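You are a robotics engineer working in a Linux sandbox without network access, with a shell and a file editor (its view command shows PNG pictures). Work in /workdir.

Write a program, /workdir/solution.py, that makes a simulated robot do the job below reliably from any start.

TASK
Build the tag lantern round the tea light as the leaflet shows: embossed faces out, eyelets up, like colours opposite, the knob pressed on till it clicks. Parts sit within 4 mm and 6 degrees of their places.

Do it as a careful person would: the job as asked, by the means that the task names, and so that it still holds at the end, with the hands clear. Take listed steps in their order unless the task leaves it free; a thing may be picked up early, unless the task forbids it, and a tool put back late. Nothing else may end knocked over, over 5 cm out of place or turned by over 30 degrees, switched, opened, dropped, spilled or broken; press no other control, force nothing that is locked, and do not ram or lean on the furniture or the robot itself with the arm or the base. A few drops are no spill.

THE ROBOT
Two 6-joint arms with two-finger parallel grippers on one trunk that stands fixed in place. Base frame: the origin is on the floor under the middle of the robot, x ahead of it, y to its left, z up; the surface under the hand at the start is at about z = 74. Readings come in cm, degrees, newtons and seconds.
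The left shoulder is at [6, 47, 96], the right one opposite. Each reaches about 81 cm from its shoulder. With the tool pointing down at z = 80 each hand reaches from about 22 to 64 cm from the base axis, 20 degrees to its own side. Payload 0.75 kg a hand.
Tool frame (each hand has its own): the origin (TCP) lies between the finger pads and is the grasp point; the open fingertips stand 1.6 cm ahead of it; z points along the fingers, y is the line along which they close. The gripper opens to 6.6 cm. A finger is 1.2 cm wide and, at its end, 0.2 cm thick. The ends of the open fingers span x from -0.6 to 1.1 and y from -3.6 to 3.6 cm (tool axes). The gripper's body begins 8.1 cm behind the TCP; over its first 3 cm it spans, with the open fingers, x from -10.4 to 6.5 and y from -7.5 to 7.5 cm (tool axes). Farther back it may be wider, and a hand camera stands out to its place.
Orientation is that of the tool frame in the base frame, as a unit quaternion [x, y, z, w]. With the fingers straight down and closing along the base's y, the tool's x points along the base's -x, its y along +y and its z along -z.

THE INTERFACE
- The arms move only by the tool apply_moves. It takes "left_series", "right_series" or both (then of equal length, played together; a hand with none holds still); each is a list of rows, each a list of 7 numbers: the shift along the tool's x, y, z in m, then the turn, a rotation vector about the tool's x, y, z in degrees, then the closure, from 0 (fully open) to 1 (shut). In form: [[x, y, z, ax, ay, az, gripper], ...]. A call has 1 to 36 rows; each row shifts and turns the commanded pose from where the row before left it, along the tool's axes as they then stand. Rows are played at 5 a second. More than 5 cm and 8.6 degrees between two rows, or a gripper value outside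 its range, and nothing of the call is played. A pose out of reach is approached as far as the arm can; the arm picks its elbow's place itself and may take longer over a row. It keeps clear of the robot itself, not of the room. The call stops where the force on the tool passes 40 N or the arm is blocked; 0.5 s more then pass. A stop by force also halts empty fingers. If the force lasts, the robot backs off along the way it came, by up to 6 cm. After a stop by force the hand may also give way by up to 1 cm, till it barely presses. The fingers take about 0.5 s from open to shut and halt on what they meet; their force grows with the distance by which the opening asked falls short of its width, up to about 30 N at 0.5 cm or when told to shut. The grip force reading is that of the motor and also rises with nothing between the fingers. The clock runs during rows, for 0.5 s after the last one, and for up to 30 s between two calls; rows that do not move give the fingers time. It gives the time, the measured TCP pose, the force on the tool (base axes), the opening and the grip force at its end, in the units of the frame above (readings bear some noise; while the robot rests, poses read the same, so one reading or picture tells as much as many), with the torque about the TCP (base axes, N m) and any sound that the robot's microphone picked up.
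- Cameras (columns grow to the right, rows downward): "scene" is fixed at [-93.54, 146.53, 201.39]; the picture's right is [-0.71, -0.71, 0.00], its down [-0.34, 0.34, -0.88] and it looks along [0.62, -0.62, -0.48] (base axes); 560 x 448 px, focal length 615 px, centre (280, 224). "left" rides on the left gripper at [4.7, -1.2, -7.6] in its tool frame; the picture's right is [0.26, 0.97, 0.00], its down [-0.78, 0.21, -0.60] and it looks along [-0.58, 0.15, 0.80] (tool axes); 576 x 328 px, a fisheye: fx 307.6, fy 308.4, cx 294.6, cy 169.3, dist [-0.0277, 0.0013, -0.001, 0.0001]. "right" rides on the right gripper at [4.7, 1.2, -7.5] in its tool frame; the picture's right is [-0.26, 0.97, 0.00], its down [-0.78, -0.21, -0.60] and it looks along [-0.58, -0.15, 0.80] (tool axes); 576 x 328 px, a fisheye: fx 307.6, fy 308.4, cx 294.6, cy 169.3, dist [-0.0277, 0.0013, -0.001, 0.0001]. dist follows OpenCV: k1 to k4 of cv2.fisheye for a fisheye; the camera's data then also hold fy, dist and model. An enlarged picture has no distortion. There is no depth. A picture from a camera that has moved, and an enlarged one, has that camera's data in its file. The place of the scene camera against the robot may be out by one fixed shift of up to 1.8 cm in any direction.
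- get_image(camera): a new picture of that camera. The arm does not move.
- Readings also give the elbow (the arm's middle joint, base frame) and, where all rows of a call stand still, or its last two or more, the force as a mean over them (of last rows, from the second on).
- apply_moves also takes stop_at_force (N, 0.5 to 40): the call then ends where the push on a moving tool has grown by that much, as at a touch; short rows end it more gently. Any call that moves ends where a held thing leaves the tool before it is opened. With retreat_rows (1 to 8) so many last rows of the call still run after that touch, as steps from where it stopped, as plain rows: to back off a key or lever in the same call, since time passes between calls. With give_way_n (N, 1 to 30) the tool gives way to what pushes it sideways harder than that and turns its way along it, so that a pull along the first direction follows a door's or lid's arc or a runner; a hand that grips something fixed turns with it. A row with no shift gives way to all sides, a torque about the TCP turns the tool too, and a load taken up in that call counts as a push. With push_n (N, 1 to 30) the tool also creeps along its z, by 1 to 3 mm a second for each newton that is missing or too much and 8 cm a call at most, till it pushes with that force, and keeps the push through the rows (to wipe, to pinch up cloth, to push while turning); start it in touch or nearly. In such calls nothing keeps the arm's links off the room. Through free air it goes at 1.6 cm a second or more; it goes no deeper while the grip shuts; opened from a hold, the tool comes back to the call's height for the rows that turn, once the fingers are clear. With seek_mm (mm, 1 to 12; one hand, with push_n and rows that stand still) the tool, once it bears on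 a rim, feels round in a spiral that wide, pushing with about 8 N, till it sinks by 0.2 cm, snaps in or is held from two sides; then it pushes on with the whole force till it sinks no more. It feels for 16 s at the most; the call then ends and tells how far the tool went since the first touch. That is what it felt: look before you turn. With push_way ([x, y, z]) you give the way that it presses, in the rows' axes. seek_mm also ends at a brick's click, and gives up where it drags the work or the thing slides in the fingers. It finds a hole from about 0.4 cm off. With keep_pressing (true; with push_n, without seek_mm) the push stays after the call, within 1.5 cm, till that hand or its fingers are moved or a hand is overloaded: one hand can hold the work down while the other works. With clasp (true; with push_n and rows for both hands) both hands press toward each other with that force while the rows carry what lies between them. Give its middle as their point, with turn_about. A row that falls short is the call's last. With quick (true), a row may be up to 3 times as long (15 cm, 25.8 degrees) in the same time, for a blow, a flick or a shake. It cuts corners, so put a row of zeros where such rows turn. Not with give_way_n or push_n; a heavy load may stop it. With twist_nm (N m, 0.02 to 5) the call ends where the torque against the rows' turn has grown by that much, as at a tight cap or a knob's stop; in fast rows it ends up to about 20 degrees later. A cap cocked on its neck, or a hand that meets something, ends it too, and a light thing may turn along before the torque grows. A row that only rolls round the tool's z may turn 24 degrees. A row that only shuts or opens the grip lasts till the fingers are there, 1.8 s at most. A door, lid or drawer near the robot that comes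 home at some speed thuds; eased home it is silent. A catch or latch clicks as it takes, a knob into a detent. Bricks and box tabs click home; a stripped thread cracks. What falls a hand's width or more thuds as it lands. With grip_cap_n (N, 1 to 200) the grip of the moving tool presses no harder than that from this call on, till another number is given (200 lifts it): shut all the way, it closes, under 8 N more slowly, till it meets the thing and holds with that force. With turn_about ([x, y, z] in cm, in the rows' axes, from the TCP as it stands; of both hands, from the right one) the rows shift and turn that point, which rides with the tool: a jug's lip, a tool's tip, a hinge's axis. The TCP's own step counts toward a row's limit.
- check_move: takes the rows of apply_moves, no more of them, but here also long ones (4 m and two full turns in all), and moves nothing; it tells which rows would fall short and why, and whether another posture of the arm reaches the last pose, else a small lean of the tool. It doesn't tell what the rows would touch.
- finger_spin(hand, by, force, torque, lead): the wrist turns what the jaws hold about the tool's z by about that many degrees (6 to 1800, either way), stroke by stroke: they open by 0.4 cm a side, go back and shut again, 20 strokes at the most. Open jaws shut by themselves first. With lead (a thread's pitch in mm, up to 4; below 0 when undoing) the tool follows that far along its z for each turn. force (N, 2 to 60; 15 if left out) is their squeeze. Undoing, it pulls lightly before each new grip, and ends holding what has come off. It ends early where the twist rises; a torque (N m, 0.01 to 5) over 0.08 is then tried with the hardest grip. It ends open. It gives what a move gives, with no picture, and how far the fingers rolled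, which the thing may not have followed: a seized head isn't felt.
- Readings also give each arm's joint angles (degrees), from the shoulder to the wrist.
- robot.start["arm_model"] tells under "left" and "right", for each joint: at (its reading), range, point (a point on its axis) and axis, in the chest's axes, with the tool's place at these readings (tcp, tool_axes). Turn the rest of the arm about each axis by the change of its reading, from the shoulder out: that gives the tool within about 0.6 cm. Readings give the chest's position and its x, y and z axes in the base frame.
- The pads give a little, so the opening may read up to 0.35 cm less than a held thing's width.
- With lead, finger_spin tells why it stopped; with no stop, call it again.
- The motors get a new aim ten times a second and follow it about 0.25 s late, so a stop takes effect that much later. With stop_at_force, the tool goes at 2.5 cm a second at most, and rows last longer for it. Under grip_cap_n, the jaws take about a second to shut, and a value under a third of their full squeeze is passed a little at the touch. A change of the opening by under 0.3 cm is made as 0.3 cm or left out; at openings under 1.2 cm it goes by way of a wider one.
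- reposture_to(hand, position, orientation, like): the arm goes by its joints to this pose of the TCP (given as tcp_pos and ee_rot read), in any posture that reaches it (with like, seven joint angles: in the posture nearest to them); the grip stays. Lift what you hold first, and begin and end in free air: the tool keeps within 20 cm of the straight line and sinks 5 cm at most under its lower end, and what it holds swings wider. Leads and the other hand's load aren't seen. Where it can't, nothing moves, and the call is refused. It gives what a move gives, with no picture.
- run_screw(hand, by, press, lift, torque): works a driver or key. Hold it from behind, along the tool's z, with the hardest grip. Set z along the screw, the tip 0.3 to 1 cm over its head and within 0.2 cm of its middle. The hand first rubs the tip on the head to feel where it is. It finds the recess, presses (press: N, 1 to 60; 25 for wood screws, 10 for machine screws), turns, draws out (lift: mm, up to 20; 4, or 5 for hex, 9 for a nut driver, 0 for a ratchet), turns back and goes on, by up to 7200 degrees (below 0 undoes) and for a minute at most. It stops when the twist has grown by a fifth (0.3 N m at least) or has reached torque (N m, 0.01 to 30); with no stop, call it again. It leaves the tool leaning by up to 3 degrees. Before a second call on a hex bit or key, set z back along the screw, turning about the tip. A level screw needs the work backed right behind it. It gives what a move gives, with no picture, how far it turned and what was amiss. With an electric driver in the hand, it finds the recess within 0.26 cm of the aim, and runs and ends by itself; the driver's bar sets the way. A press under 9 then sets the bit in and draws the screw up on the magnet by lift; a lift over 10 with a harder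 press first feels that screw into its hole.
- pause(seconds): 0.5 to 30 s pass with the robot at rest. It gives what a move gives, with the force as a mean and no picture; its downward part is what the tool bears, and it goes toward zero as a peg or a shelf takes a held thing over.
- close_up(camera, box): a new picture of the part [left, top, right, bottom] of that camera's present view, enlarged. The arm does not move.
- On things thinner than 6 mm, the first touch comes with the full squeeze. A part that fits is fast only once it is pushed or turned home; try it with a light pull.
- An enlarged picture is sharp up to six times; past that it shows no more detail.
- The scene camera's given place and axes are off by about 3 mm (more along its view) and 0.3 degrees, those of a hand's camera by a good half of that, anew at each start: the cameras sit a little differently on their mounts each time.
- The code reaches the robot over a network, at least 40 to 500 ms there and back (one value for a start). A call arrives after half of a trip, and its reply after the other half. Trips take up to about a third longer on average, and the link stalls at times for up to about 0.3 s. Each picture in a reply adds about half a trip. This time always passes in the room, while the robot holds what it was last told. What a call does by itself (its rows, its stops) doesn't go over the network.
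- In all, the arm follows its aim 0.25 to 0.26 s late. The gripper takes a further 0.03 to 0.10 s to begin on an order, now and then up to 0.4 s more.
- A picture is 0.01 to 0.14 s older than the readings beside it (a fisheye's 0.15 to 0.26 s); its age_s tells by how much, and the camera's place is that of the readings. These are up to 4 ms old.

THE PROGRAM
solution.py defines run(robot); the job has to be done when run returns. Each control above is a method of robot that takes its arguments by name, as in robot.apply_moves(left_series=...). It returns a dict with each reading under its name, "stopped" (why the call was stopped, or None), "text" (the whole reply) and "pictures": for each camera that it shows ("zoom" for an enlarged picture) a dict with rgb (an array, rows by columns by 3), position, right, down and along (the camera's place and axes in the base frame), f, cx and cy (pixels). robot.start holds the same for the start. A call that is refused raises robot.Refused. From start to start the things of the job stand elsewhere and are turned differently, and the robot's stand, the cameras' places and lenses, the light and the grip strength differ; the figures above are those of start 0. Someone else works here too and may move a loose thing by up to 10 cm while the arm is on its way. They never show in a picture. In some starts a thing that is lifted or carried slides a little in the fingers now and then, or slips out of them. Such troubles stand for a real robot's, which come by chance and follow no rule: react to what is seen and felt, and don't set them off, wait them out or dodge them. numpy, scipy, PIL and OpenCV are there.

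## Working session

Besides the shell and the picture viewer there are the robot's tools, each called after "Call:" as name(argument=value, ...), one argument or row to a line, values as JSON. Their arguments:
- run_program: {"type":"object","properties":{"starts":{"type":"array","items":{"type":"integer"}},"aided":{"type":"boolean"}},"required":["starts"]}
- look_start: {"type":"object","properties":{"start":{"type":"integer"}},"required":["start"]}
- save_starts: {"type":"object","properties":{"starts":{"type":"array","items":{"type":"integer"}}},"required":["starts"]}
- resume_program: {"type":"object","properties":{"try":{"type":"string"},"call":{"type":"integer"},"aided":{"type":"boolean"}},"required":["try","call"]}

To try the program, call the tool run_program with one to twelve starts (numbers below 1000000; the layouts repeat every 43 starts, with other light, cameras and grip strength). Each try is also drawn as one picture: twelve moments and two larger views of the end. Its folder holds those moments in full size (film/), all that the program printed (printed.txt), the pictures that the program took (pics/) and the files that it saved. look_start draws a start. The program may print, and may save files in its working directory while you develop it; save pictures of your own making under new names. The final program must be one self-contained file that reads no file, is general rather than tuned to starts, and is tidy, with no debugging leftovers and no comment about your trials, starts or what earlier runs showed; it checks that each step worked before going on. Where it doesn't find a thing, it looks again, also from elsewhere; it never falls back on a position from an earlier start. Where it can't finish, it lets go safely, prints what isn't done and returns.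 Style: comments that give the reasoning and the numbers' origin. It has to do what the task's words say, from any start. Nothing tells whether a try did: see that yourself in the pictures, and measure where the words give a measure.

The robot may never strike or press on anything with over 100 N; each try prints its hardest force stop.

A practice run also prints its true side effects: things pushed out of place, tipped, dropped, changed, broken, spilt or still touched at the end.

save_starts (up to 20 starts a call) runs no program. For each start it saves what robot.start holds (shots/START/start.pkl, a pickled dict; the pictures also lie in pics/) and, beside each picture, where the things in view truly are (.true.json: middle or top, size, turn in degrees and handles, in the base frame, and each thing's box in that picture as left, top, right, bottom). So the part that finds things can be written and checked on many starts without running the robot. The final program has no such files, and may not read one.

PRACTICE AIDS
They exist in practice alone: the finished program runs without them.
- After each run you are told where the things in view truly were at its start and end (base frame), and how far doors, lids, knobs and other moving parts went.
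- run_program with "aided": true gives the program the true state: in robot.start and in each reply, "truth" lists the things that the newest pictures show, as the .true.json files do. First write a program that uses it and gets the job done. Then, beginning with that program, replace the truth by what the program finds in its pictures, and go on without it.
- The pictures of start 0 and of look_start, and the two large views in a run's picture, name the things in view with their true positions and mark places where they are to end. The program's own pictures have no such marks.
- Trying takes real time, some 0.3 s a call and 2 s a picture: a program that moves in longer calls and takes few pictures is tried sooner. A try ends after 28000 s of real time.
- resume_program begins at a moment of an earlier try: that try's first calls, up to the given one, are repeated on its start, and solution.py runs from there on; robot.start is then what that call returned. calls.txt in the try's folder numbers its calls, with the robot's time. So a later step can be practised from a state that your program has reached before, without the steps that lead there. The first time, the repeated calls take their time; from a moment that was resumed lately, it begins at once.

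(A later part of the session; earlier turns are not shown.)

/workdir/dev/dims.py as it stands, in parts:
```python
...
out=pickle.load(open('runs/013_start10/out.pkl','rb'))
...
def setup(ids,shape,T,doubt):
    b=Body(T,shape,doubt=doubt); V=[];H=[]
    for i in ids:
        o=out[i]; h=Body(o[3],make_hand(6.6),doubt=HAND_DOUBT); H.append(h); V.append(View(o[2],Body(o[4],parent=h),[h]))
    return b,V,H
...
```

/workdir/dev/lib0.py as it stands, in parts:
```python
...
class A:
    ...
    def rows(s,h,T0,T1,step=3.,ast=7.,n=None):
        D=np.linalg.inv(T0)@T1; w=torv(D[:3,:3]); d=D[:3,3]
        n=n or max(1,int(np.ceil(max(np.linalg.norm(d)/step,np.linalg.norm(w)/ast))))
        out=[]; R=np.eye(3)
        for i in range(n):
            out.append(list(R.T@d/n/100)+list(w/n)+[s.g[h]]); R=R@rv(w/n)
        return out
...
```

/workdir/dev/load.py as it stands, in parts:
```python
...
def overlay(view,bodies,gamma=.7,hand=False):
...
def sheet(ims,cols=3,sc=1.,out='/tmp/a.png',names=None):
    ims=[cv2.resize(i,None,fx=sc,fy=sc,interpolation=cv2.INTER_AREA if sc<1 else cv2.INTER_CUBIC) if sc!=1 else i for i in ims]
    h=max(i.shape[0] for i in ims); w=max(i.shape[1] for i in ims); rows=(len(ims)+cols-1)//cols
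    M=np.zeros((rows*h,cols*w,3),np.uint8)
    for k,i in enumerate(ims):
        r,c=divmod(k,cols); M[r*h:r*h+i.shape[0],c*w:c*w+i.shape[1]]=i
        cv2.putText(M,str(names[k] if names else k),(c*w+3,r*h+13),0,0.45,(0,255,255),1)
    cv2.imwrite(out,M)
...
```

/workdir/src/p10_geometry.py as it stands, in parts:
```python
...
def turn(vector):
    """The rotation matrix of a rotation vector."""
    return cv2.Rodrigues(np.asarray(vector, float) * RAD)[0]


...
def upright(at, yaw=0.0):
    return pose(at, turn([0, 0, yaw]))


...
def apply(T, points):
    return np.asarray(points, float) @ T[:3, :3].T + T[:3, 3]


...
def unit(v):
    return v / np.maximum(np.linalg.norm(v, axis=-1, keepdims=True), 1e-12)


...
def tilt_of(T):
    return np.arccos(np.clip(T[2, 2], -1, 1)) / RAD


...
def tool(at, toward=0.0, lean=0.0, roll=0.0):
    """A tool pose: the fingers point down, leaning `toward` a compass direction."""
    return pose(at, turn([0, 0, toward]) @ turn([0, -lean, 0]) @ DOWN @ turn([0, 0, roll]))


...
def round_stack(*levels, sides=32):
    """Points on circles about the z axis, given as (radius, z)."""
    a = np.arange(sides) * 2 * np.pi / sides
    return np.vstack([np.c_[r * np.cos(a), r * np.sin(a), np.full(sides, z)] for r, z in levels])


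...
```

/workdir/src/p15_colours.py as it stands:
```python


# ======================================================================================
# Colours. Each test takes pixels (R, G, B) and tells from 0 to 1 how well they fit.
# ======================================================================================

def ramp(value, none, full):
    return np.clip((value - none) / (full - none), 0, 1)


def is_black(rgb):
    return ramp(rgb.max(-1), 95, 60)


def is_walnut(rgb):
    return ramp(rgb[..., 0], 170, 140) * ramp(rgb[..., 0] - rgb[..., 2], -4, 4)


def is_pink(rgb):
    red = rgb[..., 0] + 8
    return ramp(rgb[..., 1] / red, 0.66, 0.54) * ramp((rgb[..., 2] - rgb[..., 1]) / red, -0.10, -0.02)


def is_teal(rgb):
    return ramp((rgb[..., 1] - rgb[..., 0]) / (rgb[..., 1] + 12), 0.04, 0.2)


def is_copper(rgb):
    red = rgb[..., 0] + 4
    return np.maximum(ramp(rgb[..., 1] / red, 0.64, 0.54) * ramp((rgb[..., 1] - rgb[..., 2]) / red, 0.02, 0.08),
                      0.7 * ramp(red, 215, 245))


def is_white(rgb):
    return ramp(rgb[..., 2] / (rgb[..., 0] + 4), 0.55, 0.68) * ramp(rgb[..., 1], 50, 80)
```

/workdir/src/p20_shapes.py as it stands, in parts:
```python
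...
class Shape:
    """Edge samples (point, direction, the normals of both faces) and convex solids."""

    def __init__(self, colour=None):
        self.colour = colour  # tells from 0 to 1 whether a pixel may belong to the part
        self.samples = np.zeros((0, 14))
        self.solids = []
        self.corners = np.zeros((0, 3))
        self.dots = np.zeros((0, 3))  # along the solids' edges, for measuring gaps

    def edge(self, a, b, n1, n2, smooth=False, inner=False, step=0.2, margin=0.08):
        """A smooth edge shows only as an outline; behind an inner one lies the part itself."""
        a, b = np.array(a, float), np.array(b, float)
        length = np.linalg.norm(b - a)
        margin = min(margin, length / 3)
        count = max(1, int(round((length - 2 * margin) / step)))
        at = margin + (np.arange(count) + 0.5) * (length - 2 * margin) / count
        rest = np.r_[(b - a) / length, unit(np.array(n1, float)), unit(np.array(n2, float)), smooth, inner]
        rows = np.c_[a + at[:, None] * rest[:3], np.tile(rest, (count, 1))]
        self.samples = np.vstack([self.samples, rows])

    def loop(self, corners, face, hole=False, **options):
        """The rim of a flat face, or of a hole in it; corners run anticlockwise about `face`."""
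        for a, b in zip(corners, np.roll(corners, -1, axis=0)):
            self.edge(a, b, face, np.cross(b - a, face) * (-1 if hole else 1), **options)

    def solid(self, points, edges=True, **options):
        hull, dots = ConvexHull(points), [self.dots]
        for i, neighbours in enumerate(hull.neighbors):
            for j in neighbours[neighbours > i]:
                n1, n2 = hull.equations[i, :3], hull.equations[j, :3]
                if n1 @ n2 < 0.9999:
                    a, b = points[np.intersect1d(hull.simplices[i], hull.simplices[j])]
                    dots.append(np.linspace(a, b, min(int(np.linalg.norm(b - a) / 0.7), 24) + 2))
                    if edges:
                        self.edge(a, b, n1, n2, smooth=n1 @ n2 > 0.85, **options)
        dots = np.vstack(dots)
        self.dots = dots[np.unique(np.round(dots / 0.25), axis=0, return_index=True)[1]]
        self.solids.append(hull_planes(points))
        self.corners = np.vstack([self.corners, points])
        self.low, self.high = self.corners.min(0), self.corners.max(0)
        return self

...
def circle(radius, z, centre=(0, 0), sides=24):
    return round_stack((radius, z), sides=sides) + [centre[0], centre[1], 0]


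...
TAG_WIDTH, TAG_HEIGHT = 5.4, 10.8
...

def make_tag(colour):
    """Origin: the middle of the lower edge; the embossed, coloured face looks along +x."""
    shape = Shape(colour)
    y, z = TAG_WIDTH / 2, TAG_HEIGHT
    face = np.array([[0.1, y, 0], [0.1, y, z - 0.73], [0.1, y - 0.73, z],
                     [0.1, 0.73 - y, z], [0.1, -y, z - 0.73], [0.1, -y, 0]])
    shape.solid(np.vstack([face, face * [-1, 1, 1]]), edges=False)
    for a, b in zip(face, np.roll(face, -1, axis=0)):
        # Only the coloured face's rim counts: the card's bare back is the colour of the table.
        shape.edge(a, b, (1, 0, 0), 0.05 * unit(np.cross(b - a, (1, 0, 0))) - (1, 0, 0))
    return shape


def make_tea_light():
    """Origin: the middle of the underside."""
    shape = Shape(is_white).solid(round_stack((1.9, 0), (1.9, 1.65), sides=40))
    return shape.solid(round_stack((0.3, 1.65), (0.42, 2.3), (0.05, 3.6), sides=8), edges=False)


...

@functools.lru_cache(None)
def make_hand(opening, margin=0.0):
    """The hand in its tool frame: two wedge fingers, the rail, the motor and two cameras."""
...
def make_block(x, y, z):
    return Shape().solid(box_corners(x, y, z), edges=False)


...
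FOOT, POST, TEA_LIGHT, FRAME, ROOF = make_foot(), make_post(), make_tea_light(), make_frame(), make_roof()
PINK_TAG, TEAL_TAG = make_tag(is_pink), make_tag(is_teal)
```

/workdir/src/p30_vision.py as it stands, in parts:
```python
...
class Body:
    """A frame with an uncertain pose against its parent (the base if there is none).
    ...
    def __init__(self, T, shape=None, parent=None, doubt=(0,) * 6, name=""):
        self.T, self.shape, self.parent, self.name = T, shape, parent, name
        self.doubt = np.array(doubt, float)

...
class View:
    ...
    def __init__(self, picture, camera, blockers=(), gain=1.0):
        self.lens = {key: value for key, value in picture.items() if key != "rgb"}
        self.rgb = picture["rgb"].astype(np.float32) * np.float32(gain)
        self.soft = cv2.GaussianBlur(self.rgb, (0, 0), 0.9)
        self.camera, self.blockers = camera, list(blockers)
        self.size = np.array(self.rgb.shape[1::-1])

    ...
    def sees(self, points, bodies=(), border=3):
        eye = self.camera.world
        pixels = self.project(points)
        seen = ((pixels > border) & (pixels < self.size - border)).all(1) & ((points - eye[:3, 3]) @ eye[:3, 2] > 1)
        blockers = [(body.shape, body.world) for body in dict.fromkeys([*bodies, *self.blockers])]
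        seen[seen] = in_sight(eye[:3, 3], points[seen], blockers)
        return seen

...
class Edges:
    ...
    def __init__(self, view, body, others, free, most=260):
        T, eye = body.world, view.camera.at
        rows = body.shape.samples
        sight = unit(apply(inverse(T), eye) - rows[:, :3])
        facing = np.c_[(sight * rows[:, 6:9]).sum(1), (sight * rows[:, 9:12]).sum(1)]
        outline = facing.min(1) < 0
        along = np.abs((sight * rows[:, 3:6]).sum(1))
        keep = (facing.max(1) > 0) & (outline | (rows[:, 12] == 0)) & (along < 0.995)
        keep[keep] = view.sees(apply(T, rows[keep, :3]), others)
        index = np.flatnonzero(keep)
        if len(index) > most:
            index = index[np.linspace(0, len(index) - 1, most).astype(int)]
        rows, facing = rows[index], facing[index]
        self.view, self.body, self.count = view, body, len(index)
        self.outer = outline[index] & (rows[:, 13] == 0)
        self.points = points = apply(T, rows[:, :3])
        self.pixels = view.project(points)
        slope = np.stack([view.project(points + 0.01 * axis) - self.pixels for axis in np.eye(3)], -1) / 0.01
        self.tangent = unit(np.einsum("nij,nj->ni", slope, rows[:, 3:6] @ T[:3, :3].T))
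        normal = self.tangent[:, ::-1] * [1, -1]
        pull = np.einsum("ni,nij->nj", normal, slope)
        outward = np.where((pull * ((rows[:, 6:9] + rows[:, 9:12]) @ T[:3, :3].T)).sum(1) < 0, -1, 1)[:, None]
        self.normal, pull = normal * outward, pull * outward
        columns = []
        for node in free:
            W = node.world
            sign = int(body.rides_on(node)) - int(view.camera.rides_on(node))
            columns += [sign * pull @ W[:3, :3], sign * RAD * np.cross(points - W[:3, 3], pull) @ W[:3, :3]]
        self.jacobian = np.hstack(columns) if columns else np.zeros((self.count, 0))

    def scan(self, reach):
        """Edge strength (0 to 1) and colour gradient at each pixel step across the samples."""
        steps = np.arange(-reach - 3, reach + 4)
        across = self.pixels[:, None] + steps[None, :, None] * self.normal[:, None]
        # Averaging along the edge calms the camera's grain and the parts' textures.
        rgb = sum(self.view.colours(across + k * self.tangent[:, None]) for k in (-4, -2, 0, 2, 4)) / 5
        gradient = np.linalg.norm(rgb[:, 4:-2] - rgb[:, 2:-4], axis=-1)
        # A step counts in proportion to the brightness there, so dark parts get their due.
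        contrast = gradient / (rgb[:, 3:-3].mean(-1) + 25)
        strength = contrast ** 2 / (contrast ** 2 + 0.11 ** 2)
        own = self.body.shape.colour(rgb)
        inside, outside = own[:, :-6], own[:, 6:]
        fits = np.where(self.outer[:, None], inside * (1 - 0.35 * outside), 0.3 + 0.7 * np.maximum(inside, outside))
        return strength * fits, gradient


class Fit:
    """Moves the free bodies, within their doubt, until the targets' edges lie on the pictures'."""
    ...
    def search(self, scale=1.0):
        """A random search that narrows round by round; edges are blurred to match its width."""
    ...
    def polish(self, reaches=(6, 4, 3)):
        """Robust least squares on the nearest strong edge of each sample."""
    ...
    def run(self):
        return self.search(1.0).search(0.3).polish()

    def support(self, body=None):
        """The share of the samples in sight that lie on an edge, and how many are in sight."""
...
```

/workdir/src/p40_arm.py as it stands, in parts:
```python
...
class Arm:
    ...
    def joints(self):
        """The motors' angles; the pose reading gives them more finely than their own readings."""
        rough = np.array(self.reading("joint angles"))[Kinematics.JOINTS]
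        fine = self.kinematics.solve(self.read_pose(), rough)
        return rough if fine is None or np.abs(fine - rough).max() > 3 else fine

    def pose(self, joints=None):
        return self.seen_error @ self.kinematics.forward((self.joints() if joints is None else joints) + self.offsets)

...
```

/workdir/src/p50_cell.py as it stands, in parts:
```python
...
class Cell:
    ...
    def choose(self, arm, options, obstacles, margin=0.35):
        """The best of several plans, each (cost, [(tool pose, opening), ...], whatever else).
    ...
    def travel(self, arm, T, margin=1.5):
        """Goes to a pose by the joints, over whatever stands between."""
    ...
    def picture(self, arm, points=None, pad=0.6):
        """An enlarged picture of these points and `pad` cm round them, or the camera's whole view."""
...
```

Call:
run_program(
  starts=[10],
  aided=true,
)

```text
start 10: the program ran to its end; ended at 309 s after 246 calls; force stops 0; side effects: none; picture: runs/019_start10/film.png
truly, at the start (base frame, cm): lantern foot middle [38.7, -4.3, 75.1], turned 88.0 degrees; battery tea light middle [45.5, 23.1, 76.6], turned 59.0 degrees; grooved post middle [56.0, 34.8, 81.5], turned -86.0 degrees; grooved post middle [56.4, 28.8, 81.5], turned -86.0 degrees; grooved post middle [56.8, 22.8, 81.5], turned -86.0 degrees; grooved post middle [57.2, 16.9, 81.5], turned -86.0 degrees; pink pierced tag middle [49.0, -23.0, 80.2], turned -90.0 degrees; teal pierced tag middle [49.0, -34.0, 80.2], turned -90.0 degrees; pink pierced tag middle [55.0, -34.0, 80.2], turned -90.0 degrees; teal pierced tag middle [55.0, -23.0, 80.2], turned -90.0 degrees; lantern top frame middle [42.4, 37.7, 75.6], turned -155.0 degrees; copper roof middle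 [33.8, -32.2, 77.5], turned -159.0 degrees; roof knob middle [42.0, -48.1, 75.0], turned -8.0 degrees; lantern tag board middle [45.0, -28.5, 75.5], turned -90.0 degrees; lantern post board middle [48.1, 25.3, 75.1], turned -86.0 degrees; lantern leaflet middle [76.7, -5.0, 87.3], turned -92.0 degrees
truly, at the end (base frame, cm): lantern foot middle [38.8, -3.9, 75.1], turned 85.0 degrees; battery tea light middle [45.0, 23.4, 76.6], turned 59.0 degrees; grooved post middle [35.9, -0.4, 81.3], turned 175.0 degrees; grooved post middle [42.2, -1.0, 81.3], turned -96.0 degrees; grooved post middle [35.4, -6.8, 81.3], turned 176.0 degrees; grooved post middle [41.7, -7.3, 81.3], turned 175.0 degrees; pink pierced tag middle [49.0, -23.0, 80.2], turned -90.0 degrees; teal pierced tag middle [49.0, -34.0, 80.2], turned -90.0 degrees; pink pierced tag middle [55.0, -34.0, 80.2], turned -90.0 degrees; teal pierced tag middle [55.0, -23.0, 80.2], turned -90.0 degrees; lantern top frame middle [42.1, 38.0, 75.6], turned -157.0 degrees; copper roof middle [33.8, -32.2, 77.5], turned -159.0 degrees; roof knob middle [42.0, -48.1, 75.0], turned -8.0 degrees; lantern tag board middle [45.0, -28.5, 75.5], turned -90.0 degrees; lantern post board middle [47.7, 25.6, 75.1], turned -86.0 degrees; lantern leaflet middle [76.7, -5.0, 87.3], turned -92.0 degrees
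```

```bash
cd /workdir && cat runs/019_start10/log.txt; grep STOP runs/019_start10/moves.txt | cut -c1-900
```

```text
off left [ 0.65  0.34 -0.63 -1.88  0.93  0.43] (0.933500983359192, 260)
off right [-2.13  0.8  -1.5   2.98  3.85 -4.51] (0.9564685364821809, 260)
G 4.7
pick (0.687615051989754, 240) [57.32 16.99 74.78] -85.69601126481575 0.15239895609104856
grip 1.5 [-2.1, -0.1, -0.4]
0 hover inset [-0.28  0.61  0.71] [-8.87  7.35  1.1 ] sup [  0.83 561.  ] [  0.98 516.  ] foot [38.71 -4.56 76.17] 87.5 F [4.8, -5.3, -2.8] inhand [2.48 0.15 4.05]
0 low inset [0.34 0.3  0.5 ] [-8.22  8.13  0.01] sup [  0.79 563.  ] [  0.95 501.  ] foot [38.96 -4.4  76.24] 87.4 F [2.1, -3.7, -0.3] inhand [2.48 0.14 4.06]
0 s0 inset [ 0.29  0.32 -0.13] [-8.19  8.05 -0.25] sup [  0.79 529.  ] [  0.96 492.  ] foot [38.99 -4.37 76.26] 87.5 F [0.1, 0.8, 2.4] inhand [2.49 0.14 4.06]
   miss [ 0.04 -0.06  0.14 -0.01 -0.41 -0.09]
0 s1 inset [ 0.03  0.04 -0.4 ] [-7.75  7.96 -0.42] sup [  0.79 460.  ] [  0.94 497.  ] foot [38.99 -4.22 76.27] 87.9 F [7.1, -8.6, -3.6] inhand [2.51 0.14 4.05]
   miss [ 0.13  0.01 -0.05  0.22  0.16  0.09]
0 s2 inset [ 0.08  0.06 -0.26] [-5.61  5.19 -0.39] sup [  0.8 458. ] [  0.95 486.  ] foot [39.03 -4.21 76.25] 87.7 F [-6.5, 7.9, 3.4] inhand [2.49 0.15 4.05]
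   miss [ 0.15 -0.01  0.33 -0.1  -0.61 -0.37]
0 s3 inset [ 0.01  0.02 -1.13] [-1.11  0.58 -0.35] sup [  0.8 405. ] [  0.95 503.  ] foot [39.02 -4.18 76.24] 87.2 F [-6.7, 7.5, 1.6] inhand [2.52 0.14 4.04]
   miss [ 0.07  0.03 -0.04  0.29 -0.21 -0.29]
0 s4 inset [ 0.04  0.03 -1.64] [-0.37  0.03  0.17] sup [  0.79 374.  ] [  0.96 499.  ] foot [39.08 -4.22 76.25] 87.2 F [-7.8, 10.3, 3.5] inhand [2.52 0.15 4.06]
   miss [ 0.16  0.02  0.29 -0.03 -0.44 -0.19]
G 6.2
pick (0.7223824546678019, 260) [56.75 23.1  74.82] -86.18934167024496 1.3939043962502267
grip 1.5 [4.3, -3.3, -1.1]
1 hover inset [-1.03  0.82  1.1 ] [-8.15  5.24 -0.48] sup [  0.88 546.  ] [  0.92 541.  ] foot [38.28 -4.4  76.21] 87.2 F [3.4, -5.9, -2.7] inhand [2.86 0.1  5.61]
1 low inset [0.28 0.31 0.29] [-8.26  7.96  0.07] sup [  0.84 549.  ] [  0.92 497.  ] foot [38.33 -4.39 76.23] 87.1 F [4.2, -8.0, -3.3] inhand [2.86 0.1  5.61]
1 s0 inset [ 0.34  0.4  -0.12] [-8.52  8.08  0.13] sup [  0.83 508.  ] [  0.94 480.  ] foot [38.36 -4.37 76.22] 87.2 F [0.6, -1.7, 2.0] inhand [2.87 0.1  5.6 ]
   miss [ 0.1  -0.07  0.14 -0.07 -0.32  0.09]
1 s1 inset [ 0.03  0.14 -0.39] [-8.53  8.08  0.5 ] sup [  0.83 459.  ] [  0.91 472.  ] foot [38.34 -4.32 76.25] 86.9 F [5.3, -8.6, -3.7] inhand [2.97 0.09 5.81]
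   miss [ 0.16 -0.01  0.13 -0.14 -0.48  0.21]
1 s2 inset [ 0.   -0.01 -0.38] [-5.07  4.69  0.49] sup [  0.83 435.  ] [  0.93 502.  ] foot [38.38 -4.2  76.24] 86.2 F [-5.7, 8.2, 0.9] inhand [2.89 0.1  5.64]
   miss [ 0.04  0.09  0.    0.3  -0.45 -0.18]
1 s3 inset [ 0.02 -0.01 -1.12] [-1.54  0.53  0.91] sup [  0.82 410.  ] [  0.88 546.  ] foot [38.43 -4.17 76.24] 86.1 F [-4.6, 8.7, 0.7] inhand [2.88 0.1  5.6 ]
   miss [ 0.08  0.14 -0.08  0.37 -0.55 -0.12]
1 s4 inset [ 0.02 -0.01 -1.6 ] [-0.11 -0.3   1.3 ] sup [  0.81 370.  ] [  0.91 545.  ] foot [38.42 -4.27 76.25] 86.6 F [-3.9, 6.1, 4.5] inhand [2.91 0.1  5.58]
   miss [ 0.17  0.04  0.27 -0.12  0.01  0.49]
G 8.5
pick (0.7145714141972476, 260) [56.2  28.86 74.78] -86.71934519477692 1.1235029406755241
grip 1.5 [-7.1, 2.0, 1.2]
2 hover inset [-0.18  0.43  1.44] [-7.66  6.65  0.66] sup [  0.87 654.  ] [  0.9 540. ] foot [37.93 -4.35 76.25] 86.4 F [5.1, -6.1, -1.8] inhand [1.93 0.1  8.23]
2 low inset [0.19 0.32 0.28] [-8.48  7.66  0.15] sup [  0.82 673.  ] [  0.9 506. ] foot [37.99 -4.34 76.22] 86.4 F [1.8, -0.4, 2.2] inhand [1.93 0.1  8.23]
2 s0 inset [ 0.22  0.08 -0.06] [-8.22  7.52 -0.02] sup [  0.83 660.  ] [  0.91 486.  ] foot [38.02 -4.35 76.24] 86.3 F [-1.5, 0.5, 1.7] inhand [1.93 0.1  8.22]
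   miss [-0.15  0.02  0.18  0.33 -0.03 -0.05]
2 s1 inset [-0.03 -0.05 -0.09] [-8.32  8.   -0.43] sup [  0.83 649.  ] [  0.9 477. ] foot [37.99 -4.33 76.25] 86.9 F [6.3, -7.8, -1.3] inhand [1.93 0.1  8.23]
   miss [-0.02 -0.03  0.23  0.04 -0.24  0.12]
2 s2 inset [-0.01  0.08 -0.2 ] [-5.69  4.7  -0.81] sup [  0.85 580.  ] [  0.91 492.  ] foot [38.03 -4.24 76.21] 87.4 F [-6.0, 5.9, 1.7] inhand [1.93 0.1  8.23]
   miss [ 0.01 -0.01  0.39  0.21 -0.68 -0.06]
2 s3 inset [-0.02  0.01 -0.93] [-0.69  1.18 -0.85] sup [  0.86 519.  ] [  0.87 485.  ] foot [38.06 -4.18 76.23] 87.8 F [-7.8, 8.1, 0.6] inhand [1.95 0.1  8.22]
   miss [ 0.05  0.14  0.16  0.07 -0.14  0.42]
2 s4 inset [-0.03  0.02 -1.6 ] [-0.18 -0.51 -0.88] sup [  0.83 482.  ] [  0.88 476.  ] foot [38.14 -4.23 76.25] 87.2 F [-1.5, 1.7, 1.1] inhand [1.96 0.1  8.22]
   miss [ 0.11  0.04  0.34  0.52 -0.54  0.01]
G 6.2
pick (0.6796206492009682, 260) [56.01 35.11 74.81] -86.49417520796317 1.3582171868001651
grip 1.5 [4.8, -1.5, -0.7]
3 hover inset [-0.3  -0.28  1.11] [-8.04  5.27  0.9 ] sup [  0.82 550.  ] [  0.78 561.  ] foot [38.48 -4.23 76.24] 88.0 F [3.0, -4.5, -2.1] inhand [2.67 0.1  5.62]
3 low inset [0.14 0.32 0.38] [-8.36  7.43 -0.44] sup [  0.83 556.  ] [  0.86 569.  ] foot [38.52 -4.37 76.22] 88.0 F [-1.8, 1.9, -0.6] inhand [2.68 0.09 5.49]
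3 s0 inset [ 0.36  0.33 -0.15] [-8.48  8.06 -0.14] sup [  0.82 515.  ] [  0.86 547.  ] foot [38.52 -4.4  76.22] 87.9 F [0.7, -2.1, 2.6] inhand [2.65 0.09 5.42]
   miss [ 0.05 -0.1   0.06 -0.16 -0.24 -0.01]
3 s1 inset [ 0.1   0.04 -0.32] [-8.74  8.14  0.31] sup [  0.83 465.  ] [  0.78 531.  ] foot [38.51 -4.42 76.24] 87.8 F [3.3, -4.8, -3.3] inhand [2.65 0.1  5.52]
   miss [ 0.11 -0.17  0.09 -0.09 -0.43 -0.02]
3 s2 inset [ 0.08  0.02 -0.48] [-5.7   4.75  0.68] sup [  0.81 439.  ] [  0.75 529.  ] foot [38.54 -4.37 76.23] 87.1 F [-4.0, 3.3, 0.7] inhand [2.67 0.09 5.5 ]
   miss [ 0.09 -0.08  0.13  0.13 -0.58  0.03]
3 s3 inset [ 0.1  -0.02 -1.21] [-1.26  0.86  1.51] sup [  0.83 369.  ] [  0.77 451.  ] foot [38.67 -4.26 76.21] 86.4 F [-3.5, 5.2, 0.9] inhand [2.72 0.09 5.68]
   miss [ 0.25  0.04  0.08  0.25 -0.57  0.04]
3 s4 inset [ 0.04 -0.02 -1.72] [-0.71 -0.08  2.71] sup [  0.77 358.  ] [  0.83 453.  ] foot [38.74 -4.27 76.19] 86.9 F [-4.0, 5.2, 1.2] inhand [2.74 0.12 5.6 ]
   miss [ 0.27  0.02  0.09  0.06 -0.73  0.08]
```

```bash
cd /workdir && python - <<'E'
p='src/p20_shapes.py'; s=open(p).read()
s=s.replace('''    def __init__(self, colour=None):
        self.colour = colour  # tells from 0 to 1 whether a pixel may belong to the part
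        self.samples = np.zeros((0, 14))''','''    def __init__(self, *colours):
        self.colours = colours  # tests for what lies inside an edge; most parts have just one
        self.samples = np.zeros((0, 15))''')
s=s.replace("smooth=False, inner=False, step=0.2, margin=0.08):","smooth=False, inner=False, colour=0, step=0.2, margin=0.08):")
s=s.replace("unit(np.array(n2, float)), smooth, inner]","unit(np.array(n2, float)), smooth, inner, colour]")
a=s.index("def make_tag"); b=s.index("def make_tea_light")
s=s[:a]+'''def make_tag(colour):
    """Origin: the middle of the lower edge; the embossed, coloured face looks along +x."""
    shape = Shape(colour, is_card)
    y, z = TAG_WIDTH / 2, TAG_HEIGHT
    face = np.array([[0.1, y, 0], [0.1, y, z - 0.73], [0.1, y - 0.73, z],
                     [0.1, 0.73 - y, z], [0.1, -y, z - 0.73], [0.1, -y, 0]])
    shape.solid(np.vstack([face, face * [-1, 1, 1]]), edges=False)
    x = np.array([1.0, 0, 0])
    for a, b in zip(face, np.roll(face, -1, axis=0)):
        # The coloured face counts wherever it shows; the bare back and rim only where they make the outline.
        rim = unit(np.cross(b - a, x))
        shape.edge(a, b, x, 0.001 * rim - x, step=0.25)
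        shape.edge(a, b, rim, x, smooth=True, colour=1, step=0.25)
        shape.edge(a - 0.2 * x, b - 0.2 * x, rim, -x, smooth=True, colour=1, step=0.25)
    return shape


'''+s[b:]
s=s.replace('''        shape.edge(a, b, rim, x, smooth=True, colour=1, step=0.25)
''','''        shape.edge(a, b, unit(rim - x), x, smooth=True, colour=1, step=0.25)
''') if False else s
s=s.replace('''@functools.lru_cache(None)
def make_hand''','''def make_knob():
    """Origin: the middle; the hole is in the flange, at the lower end."""
    shape = Shape(is_black).solid(round_stack((0.77, -1.1), (0.77, -0.8), sides=20), step=0.15)
    shape.loop(circle(0.29, -1.1, sides=12)[::-1], -UP, hole=True, inner=True)
    ball = (0.55, -0.7), (0.87, -0.38), (1.0, 0.05), (0.96, 0.5), (0.68, 0.9), (0.1, 1.1)
    return shape.solid(round_stack(*ball, sides=20), smooth=True, step=0.15)


@functools.lru_cache(None)
def make_hand''')
s=s.replace("self.edge(a, b, n1, n2, smooth=n1 @ n2 > 0.85, **options)",'self.edge(a, b, n1, n2, **{"smooth": n1 @ n2 > 0.85, **options})')
s=s.replace("PINK_TAG, TEAL_TAG = make_tag(is_pink), make_tag(is_teal)","PINK_TAG, TEAL_TAG, KNOB = make_tag(is_pink), make_tag(is_teal), make_knob()")
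open(p,'w').write(s)
p='src/p30_vision.py'; s=open(p).read()
s=s.replace('''        keep = (facing.max(1) > 0) & (outline | (rows[:, 12] == 0)) & (along < 0.995)
''','''        keep = (facing.max(1) > 0) & (outline | (rows[:, 12] == 0)) & (along < 0.995)
        keep &= (rows[:, 14] == 0) | (facing[:, 0] > 0) | (rows[:, 9] < 0)
''') if False else s
s=s.replace("        self.points = points = apply(T, rows[:, :3])\n","        self.colour = rows[:, 14].astype(int)\n        self.points = points = apply(T, rows[:, :3])\n")
s=s.replace("own = self.body.shape.colour(rgb)","own = np.choose(self.colour[:, None], [test(rgb) for test in self.body.shape.colours])")
open(p,'w').write(s)
p='src/p15_colours.py'; s=open(p).read()
s+='''

def is_card(rgb):
    red = rgb[..., 0] + 4
    return (ramp(rgb[..., 1] / red, 0.55, 0.65) * ramp(rgb[..., 1] / red, 0.98, 0.9)
            * ramp(rgb[..., 2] / red, 0.82, 0.72) * ramp(red, 45, 75))
'''
open(p,'w').write(s)
E
grep -n "def make_tag" -A 18 src/p20_shapes.py
```

```text
142:def make_tag(colour):
143-    """Origin: the middle of the lower edge; the embossed, coloured face looks along +x."""
144-    shape = Shape(colour, is_card)
145-    y, z = TAG_WIDTH / 2, TAG_HEIGHT
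146-    face = np.array([[0.1, y, 0], [0.1, y, z - 0.73], [0.1, y - 0.73, z],
147-                     [0.1, 0.73 - y, z], [0.1, -y, z - 0.73], [0.1, -y, 0]])
148-    shape.solid(np.vstack([face, face * [-1, 1, 1]]), edges=False)
149-    x = np.array([1.0, 0, 0])
150-    for a, b in zip(face, np.roll(face, -1, axis=0)):
151-        # The coloured face counts wherever it shows; the bare back and rim only where they make the outline.
152-        rim = unit(np.cross(b - a, x))
153-        shape.edge(a, b, x, 0.001 * rim - x, step=0.25)
154-        shape.edge(a, b, rim, x, smooth=True, colour=1, step=0.25)
155-        shape.edge(a - 0.2 * x, b - 0.2 * x, rim, -x, smooth=True, colour=1, step=0.25)
156-    return shape
157-
158-
159-def make_tea_light():
160-    """Origin: the middle of the underside."""
```

```bash
cd /workdir && python - <<'E'
p='src/p20_shapes.py'; s=open(p).read()
s=s.replace("np.zeros((0, 15))","np.zeros((0, 16))")
s=s.replace('''smooth=False, inner=False, colour=0, step=0.2, margin=0.08):
        """A smooth edge shows only as an outline; behind an inner one lies the part itself."""''','''smooth=False, inner=False, colour=0, sided=False, step=0.2, margin=0.08):
        """A smooth edge shows only as an outline; behind an inner one lies the part itself;
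        a sided one is the rim of its first face, and shows only with that."""''')
s=s.replace("smooth, inner, colour]","smooth, inner, colour, sided]")
s=s.replace('''        shape.edge(a, b, x, 0.001 * rim - x, step=0.25)
        shape.edge(a, b, rim, x, smooth=True, colour=1, step=0.25)''','''        shape.edge(a, b, x, rim, sided=True, step=0.25)
        shape.edge(a, b, rim, x, smooth=True, colour=1, sided=True, step=0.25)''')
open(p,'w').write(s)
p='src/p30_vision.py'; s=open(p).read()
a=s.index("        outline = facing.min(1) < 0"); b=s.index("        self.points = points")
s=s[:a]+'''        smooth, inner, _, sided = rows[:, 12:].T > 0
        outline = facing.min(1) < 0
        keep = np.where(sided, facing[:, 0], facing.max(1)) > 0
        keep &= (outline | ~smooth) & (np.abs((sight * rows[:, 3:6]).sum(1)) < 0.995)
        keep[keep] = view.sees(apply(T, rows[keep, :3]), others)
        index = np.flatnonzero(keep)
        if len(index) > most:
            index = index[np.linspace(0, len(index) - 1, most).astype(int)]
        rows = rows[index]
        self.view, self.body, self.count = view, body, len(index)
        self.outer = ((outline | sided) & ~inner)[index]
        self.colour = rows[:, 14].astype(int)
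'''+s[b:]
s=s.replace('''        outward = np.where((pull * ((rows[:, 6:9] + rows[:, 9:12]) @ T[:3, :3].T)).sum(1) < 0, -1, 1)[:, None]
''','''        away = (rows[:, 6:9] * ~sided[index, None] + rows[:, 9:12]) @ T[:3, :3].T
        outward = np.where((pull * away).sum(1) < 0, -1, 1)[:, None]
''')
open(p,'w').write(s)
E
cat > dev/t4.py <<'E'
from dims import *
ims=[]
for ids,sh,T,d in ((range(12,16),TEAL_TAG,upright([49,-34,74.8],180),[.1,.1,.1,.5,.5,.5]),(range(8,12),PINK_TAG,upright([49,-23,74.8],180),[.1,.1,.1,.5,.5,.5])):
    b,V,H=setup(ids,sh,T,d)
    for v,h in zip(V,H): Fit([v],[b],[h]).search(1.5).run()
    F=Fit(V,[b],[b]+H).polish(); print(F.support(),b.at); ims+=[overlay(v,[b]) for v in V]
best=None
for ky in range(0,360,30):
    b,V,H=setup(range(4,8),KNOB,pose(out[4][1][:3,3],turn([0,0,ky])@turn([0,90,0])),[.3,.3,.3,12,12,0])
    for h in H: h.doubt=np.array([.4,.4,.4,.3,.3,.3])
    for v,h in zip(V,H): Fit([v],[b],[h]).search(1.5).run()
    Fit(V,[b],[b]).run(); F=Fit(V,[b],[b]+H).polish((10,6,4,3)); s=F.support()[0]; print(ky,s,b.at,tilt_of(b.T))
    if best is None or s>best[0]: best=s,[overlay(v,[b]) for v in V]
sheet(ims+best[1],4,.62)
E
python dev/t4.py
```

```text
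(0.5461489924208937, 686) [ 48.99 -34.01  74.81]
(0.5037886929408127, 646) [ 49.  -23.   74.8]
0 0.2326816274760704 [ 41.91 -48.11  75.1 ] 94.55865205944444
30 0.2640403215756175 [ 41.95 -48.1   75.06] 89.88517671204926
60 0.287632187278246 [ 41.94 -48.11  75.06] 91.53345393558115
90 0.5819527261980527 [ 41.89 -48.09  75.08] 89.90291379035027
120 0.28147432650594684 [ 41.9  -48.11  75.14] 94.70578498564942
150 0.27990671652424465 [ 41.98 -48.08  75.03] 88.33244311619542
180 0.26736653166706503 [ 41.92 -48.08  75.09] 87.45716962939605
210 0.2912841044852857 [ 41.95 -48.09  75.08] 91.62785830743478
240 0.2679567690933273 [ 41.93 -48.12  75.11] 84.67528560335215
270 0.24427529564226386 [ 41.89 -48.12  75.11] 86.36483157319846
300 0.19478691258707584 [ 41.86 -48.16  75.11] 79.9727119725816
330 0.21849873748751705 [ 41.99 -48.11  75.  ] 90.2221161914454
```

View /tmp/a.png

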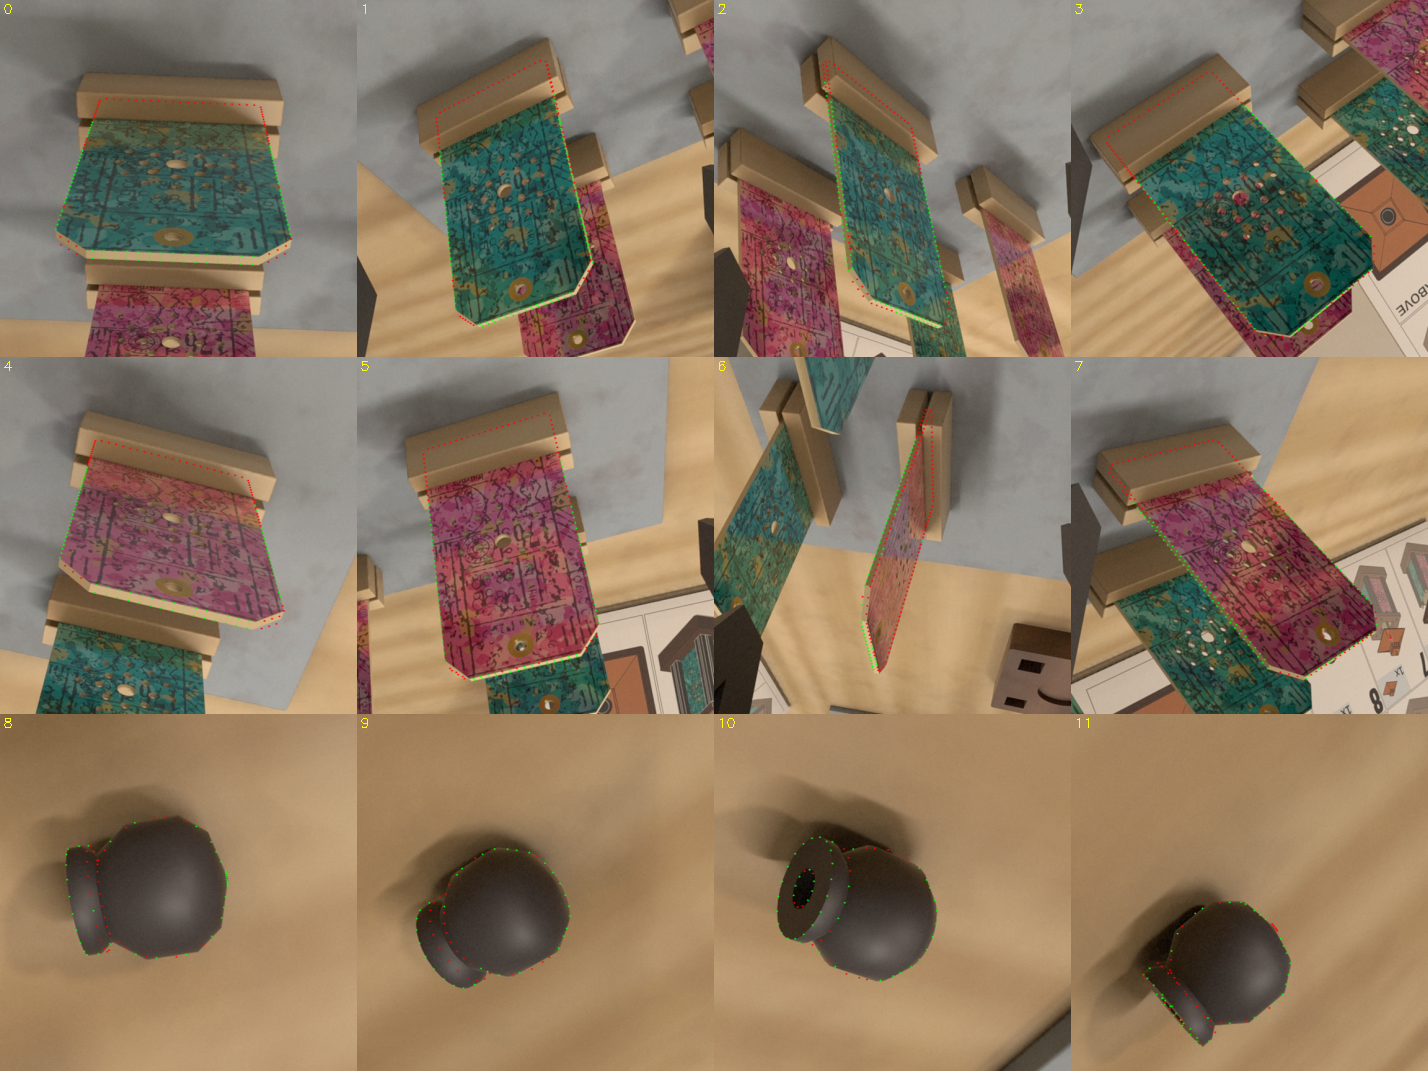

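```bash
cd /workdir && cat > solution.py <<'E'
import sys; sys.path.insert(0,'/workdir/dev')
from exp import *
def run(robot):
    cell=Cell(robot); L,R=cell.left,cell.right
    cell.furniture.append(Body(np.eye(4),make_block((25,70),(-55,45),(70,90))))
    cell.furniture.append(Body(np.eye(4),make_block((63,90),(-30,30),(70,102))))
    out=[]
    def overlook(arm,k):
        s=np.sign(arm.shoulder[1])
        T=[tool((33,s*20,101),0,-15),tool((34,s*42,101),-s*20,-12)][k]
        cell.travel(arm,T); v=cell.picture(arm); out.append((arm.side,k,dict(v.lens,rgb=v.rgb.astype('u1')),arm.joints(),arm.mount,arm.hand.T))
    overlook(L,1); overlook(R,1); overlook(R,0); overlook(L,0)
    pickle.dump((out,L.kinematics.__dict__,R.kinematics.__dict__),open('out.pkl','wb'))
E
```

```text
(no output)
```

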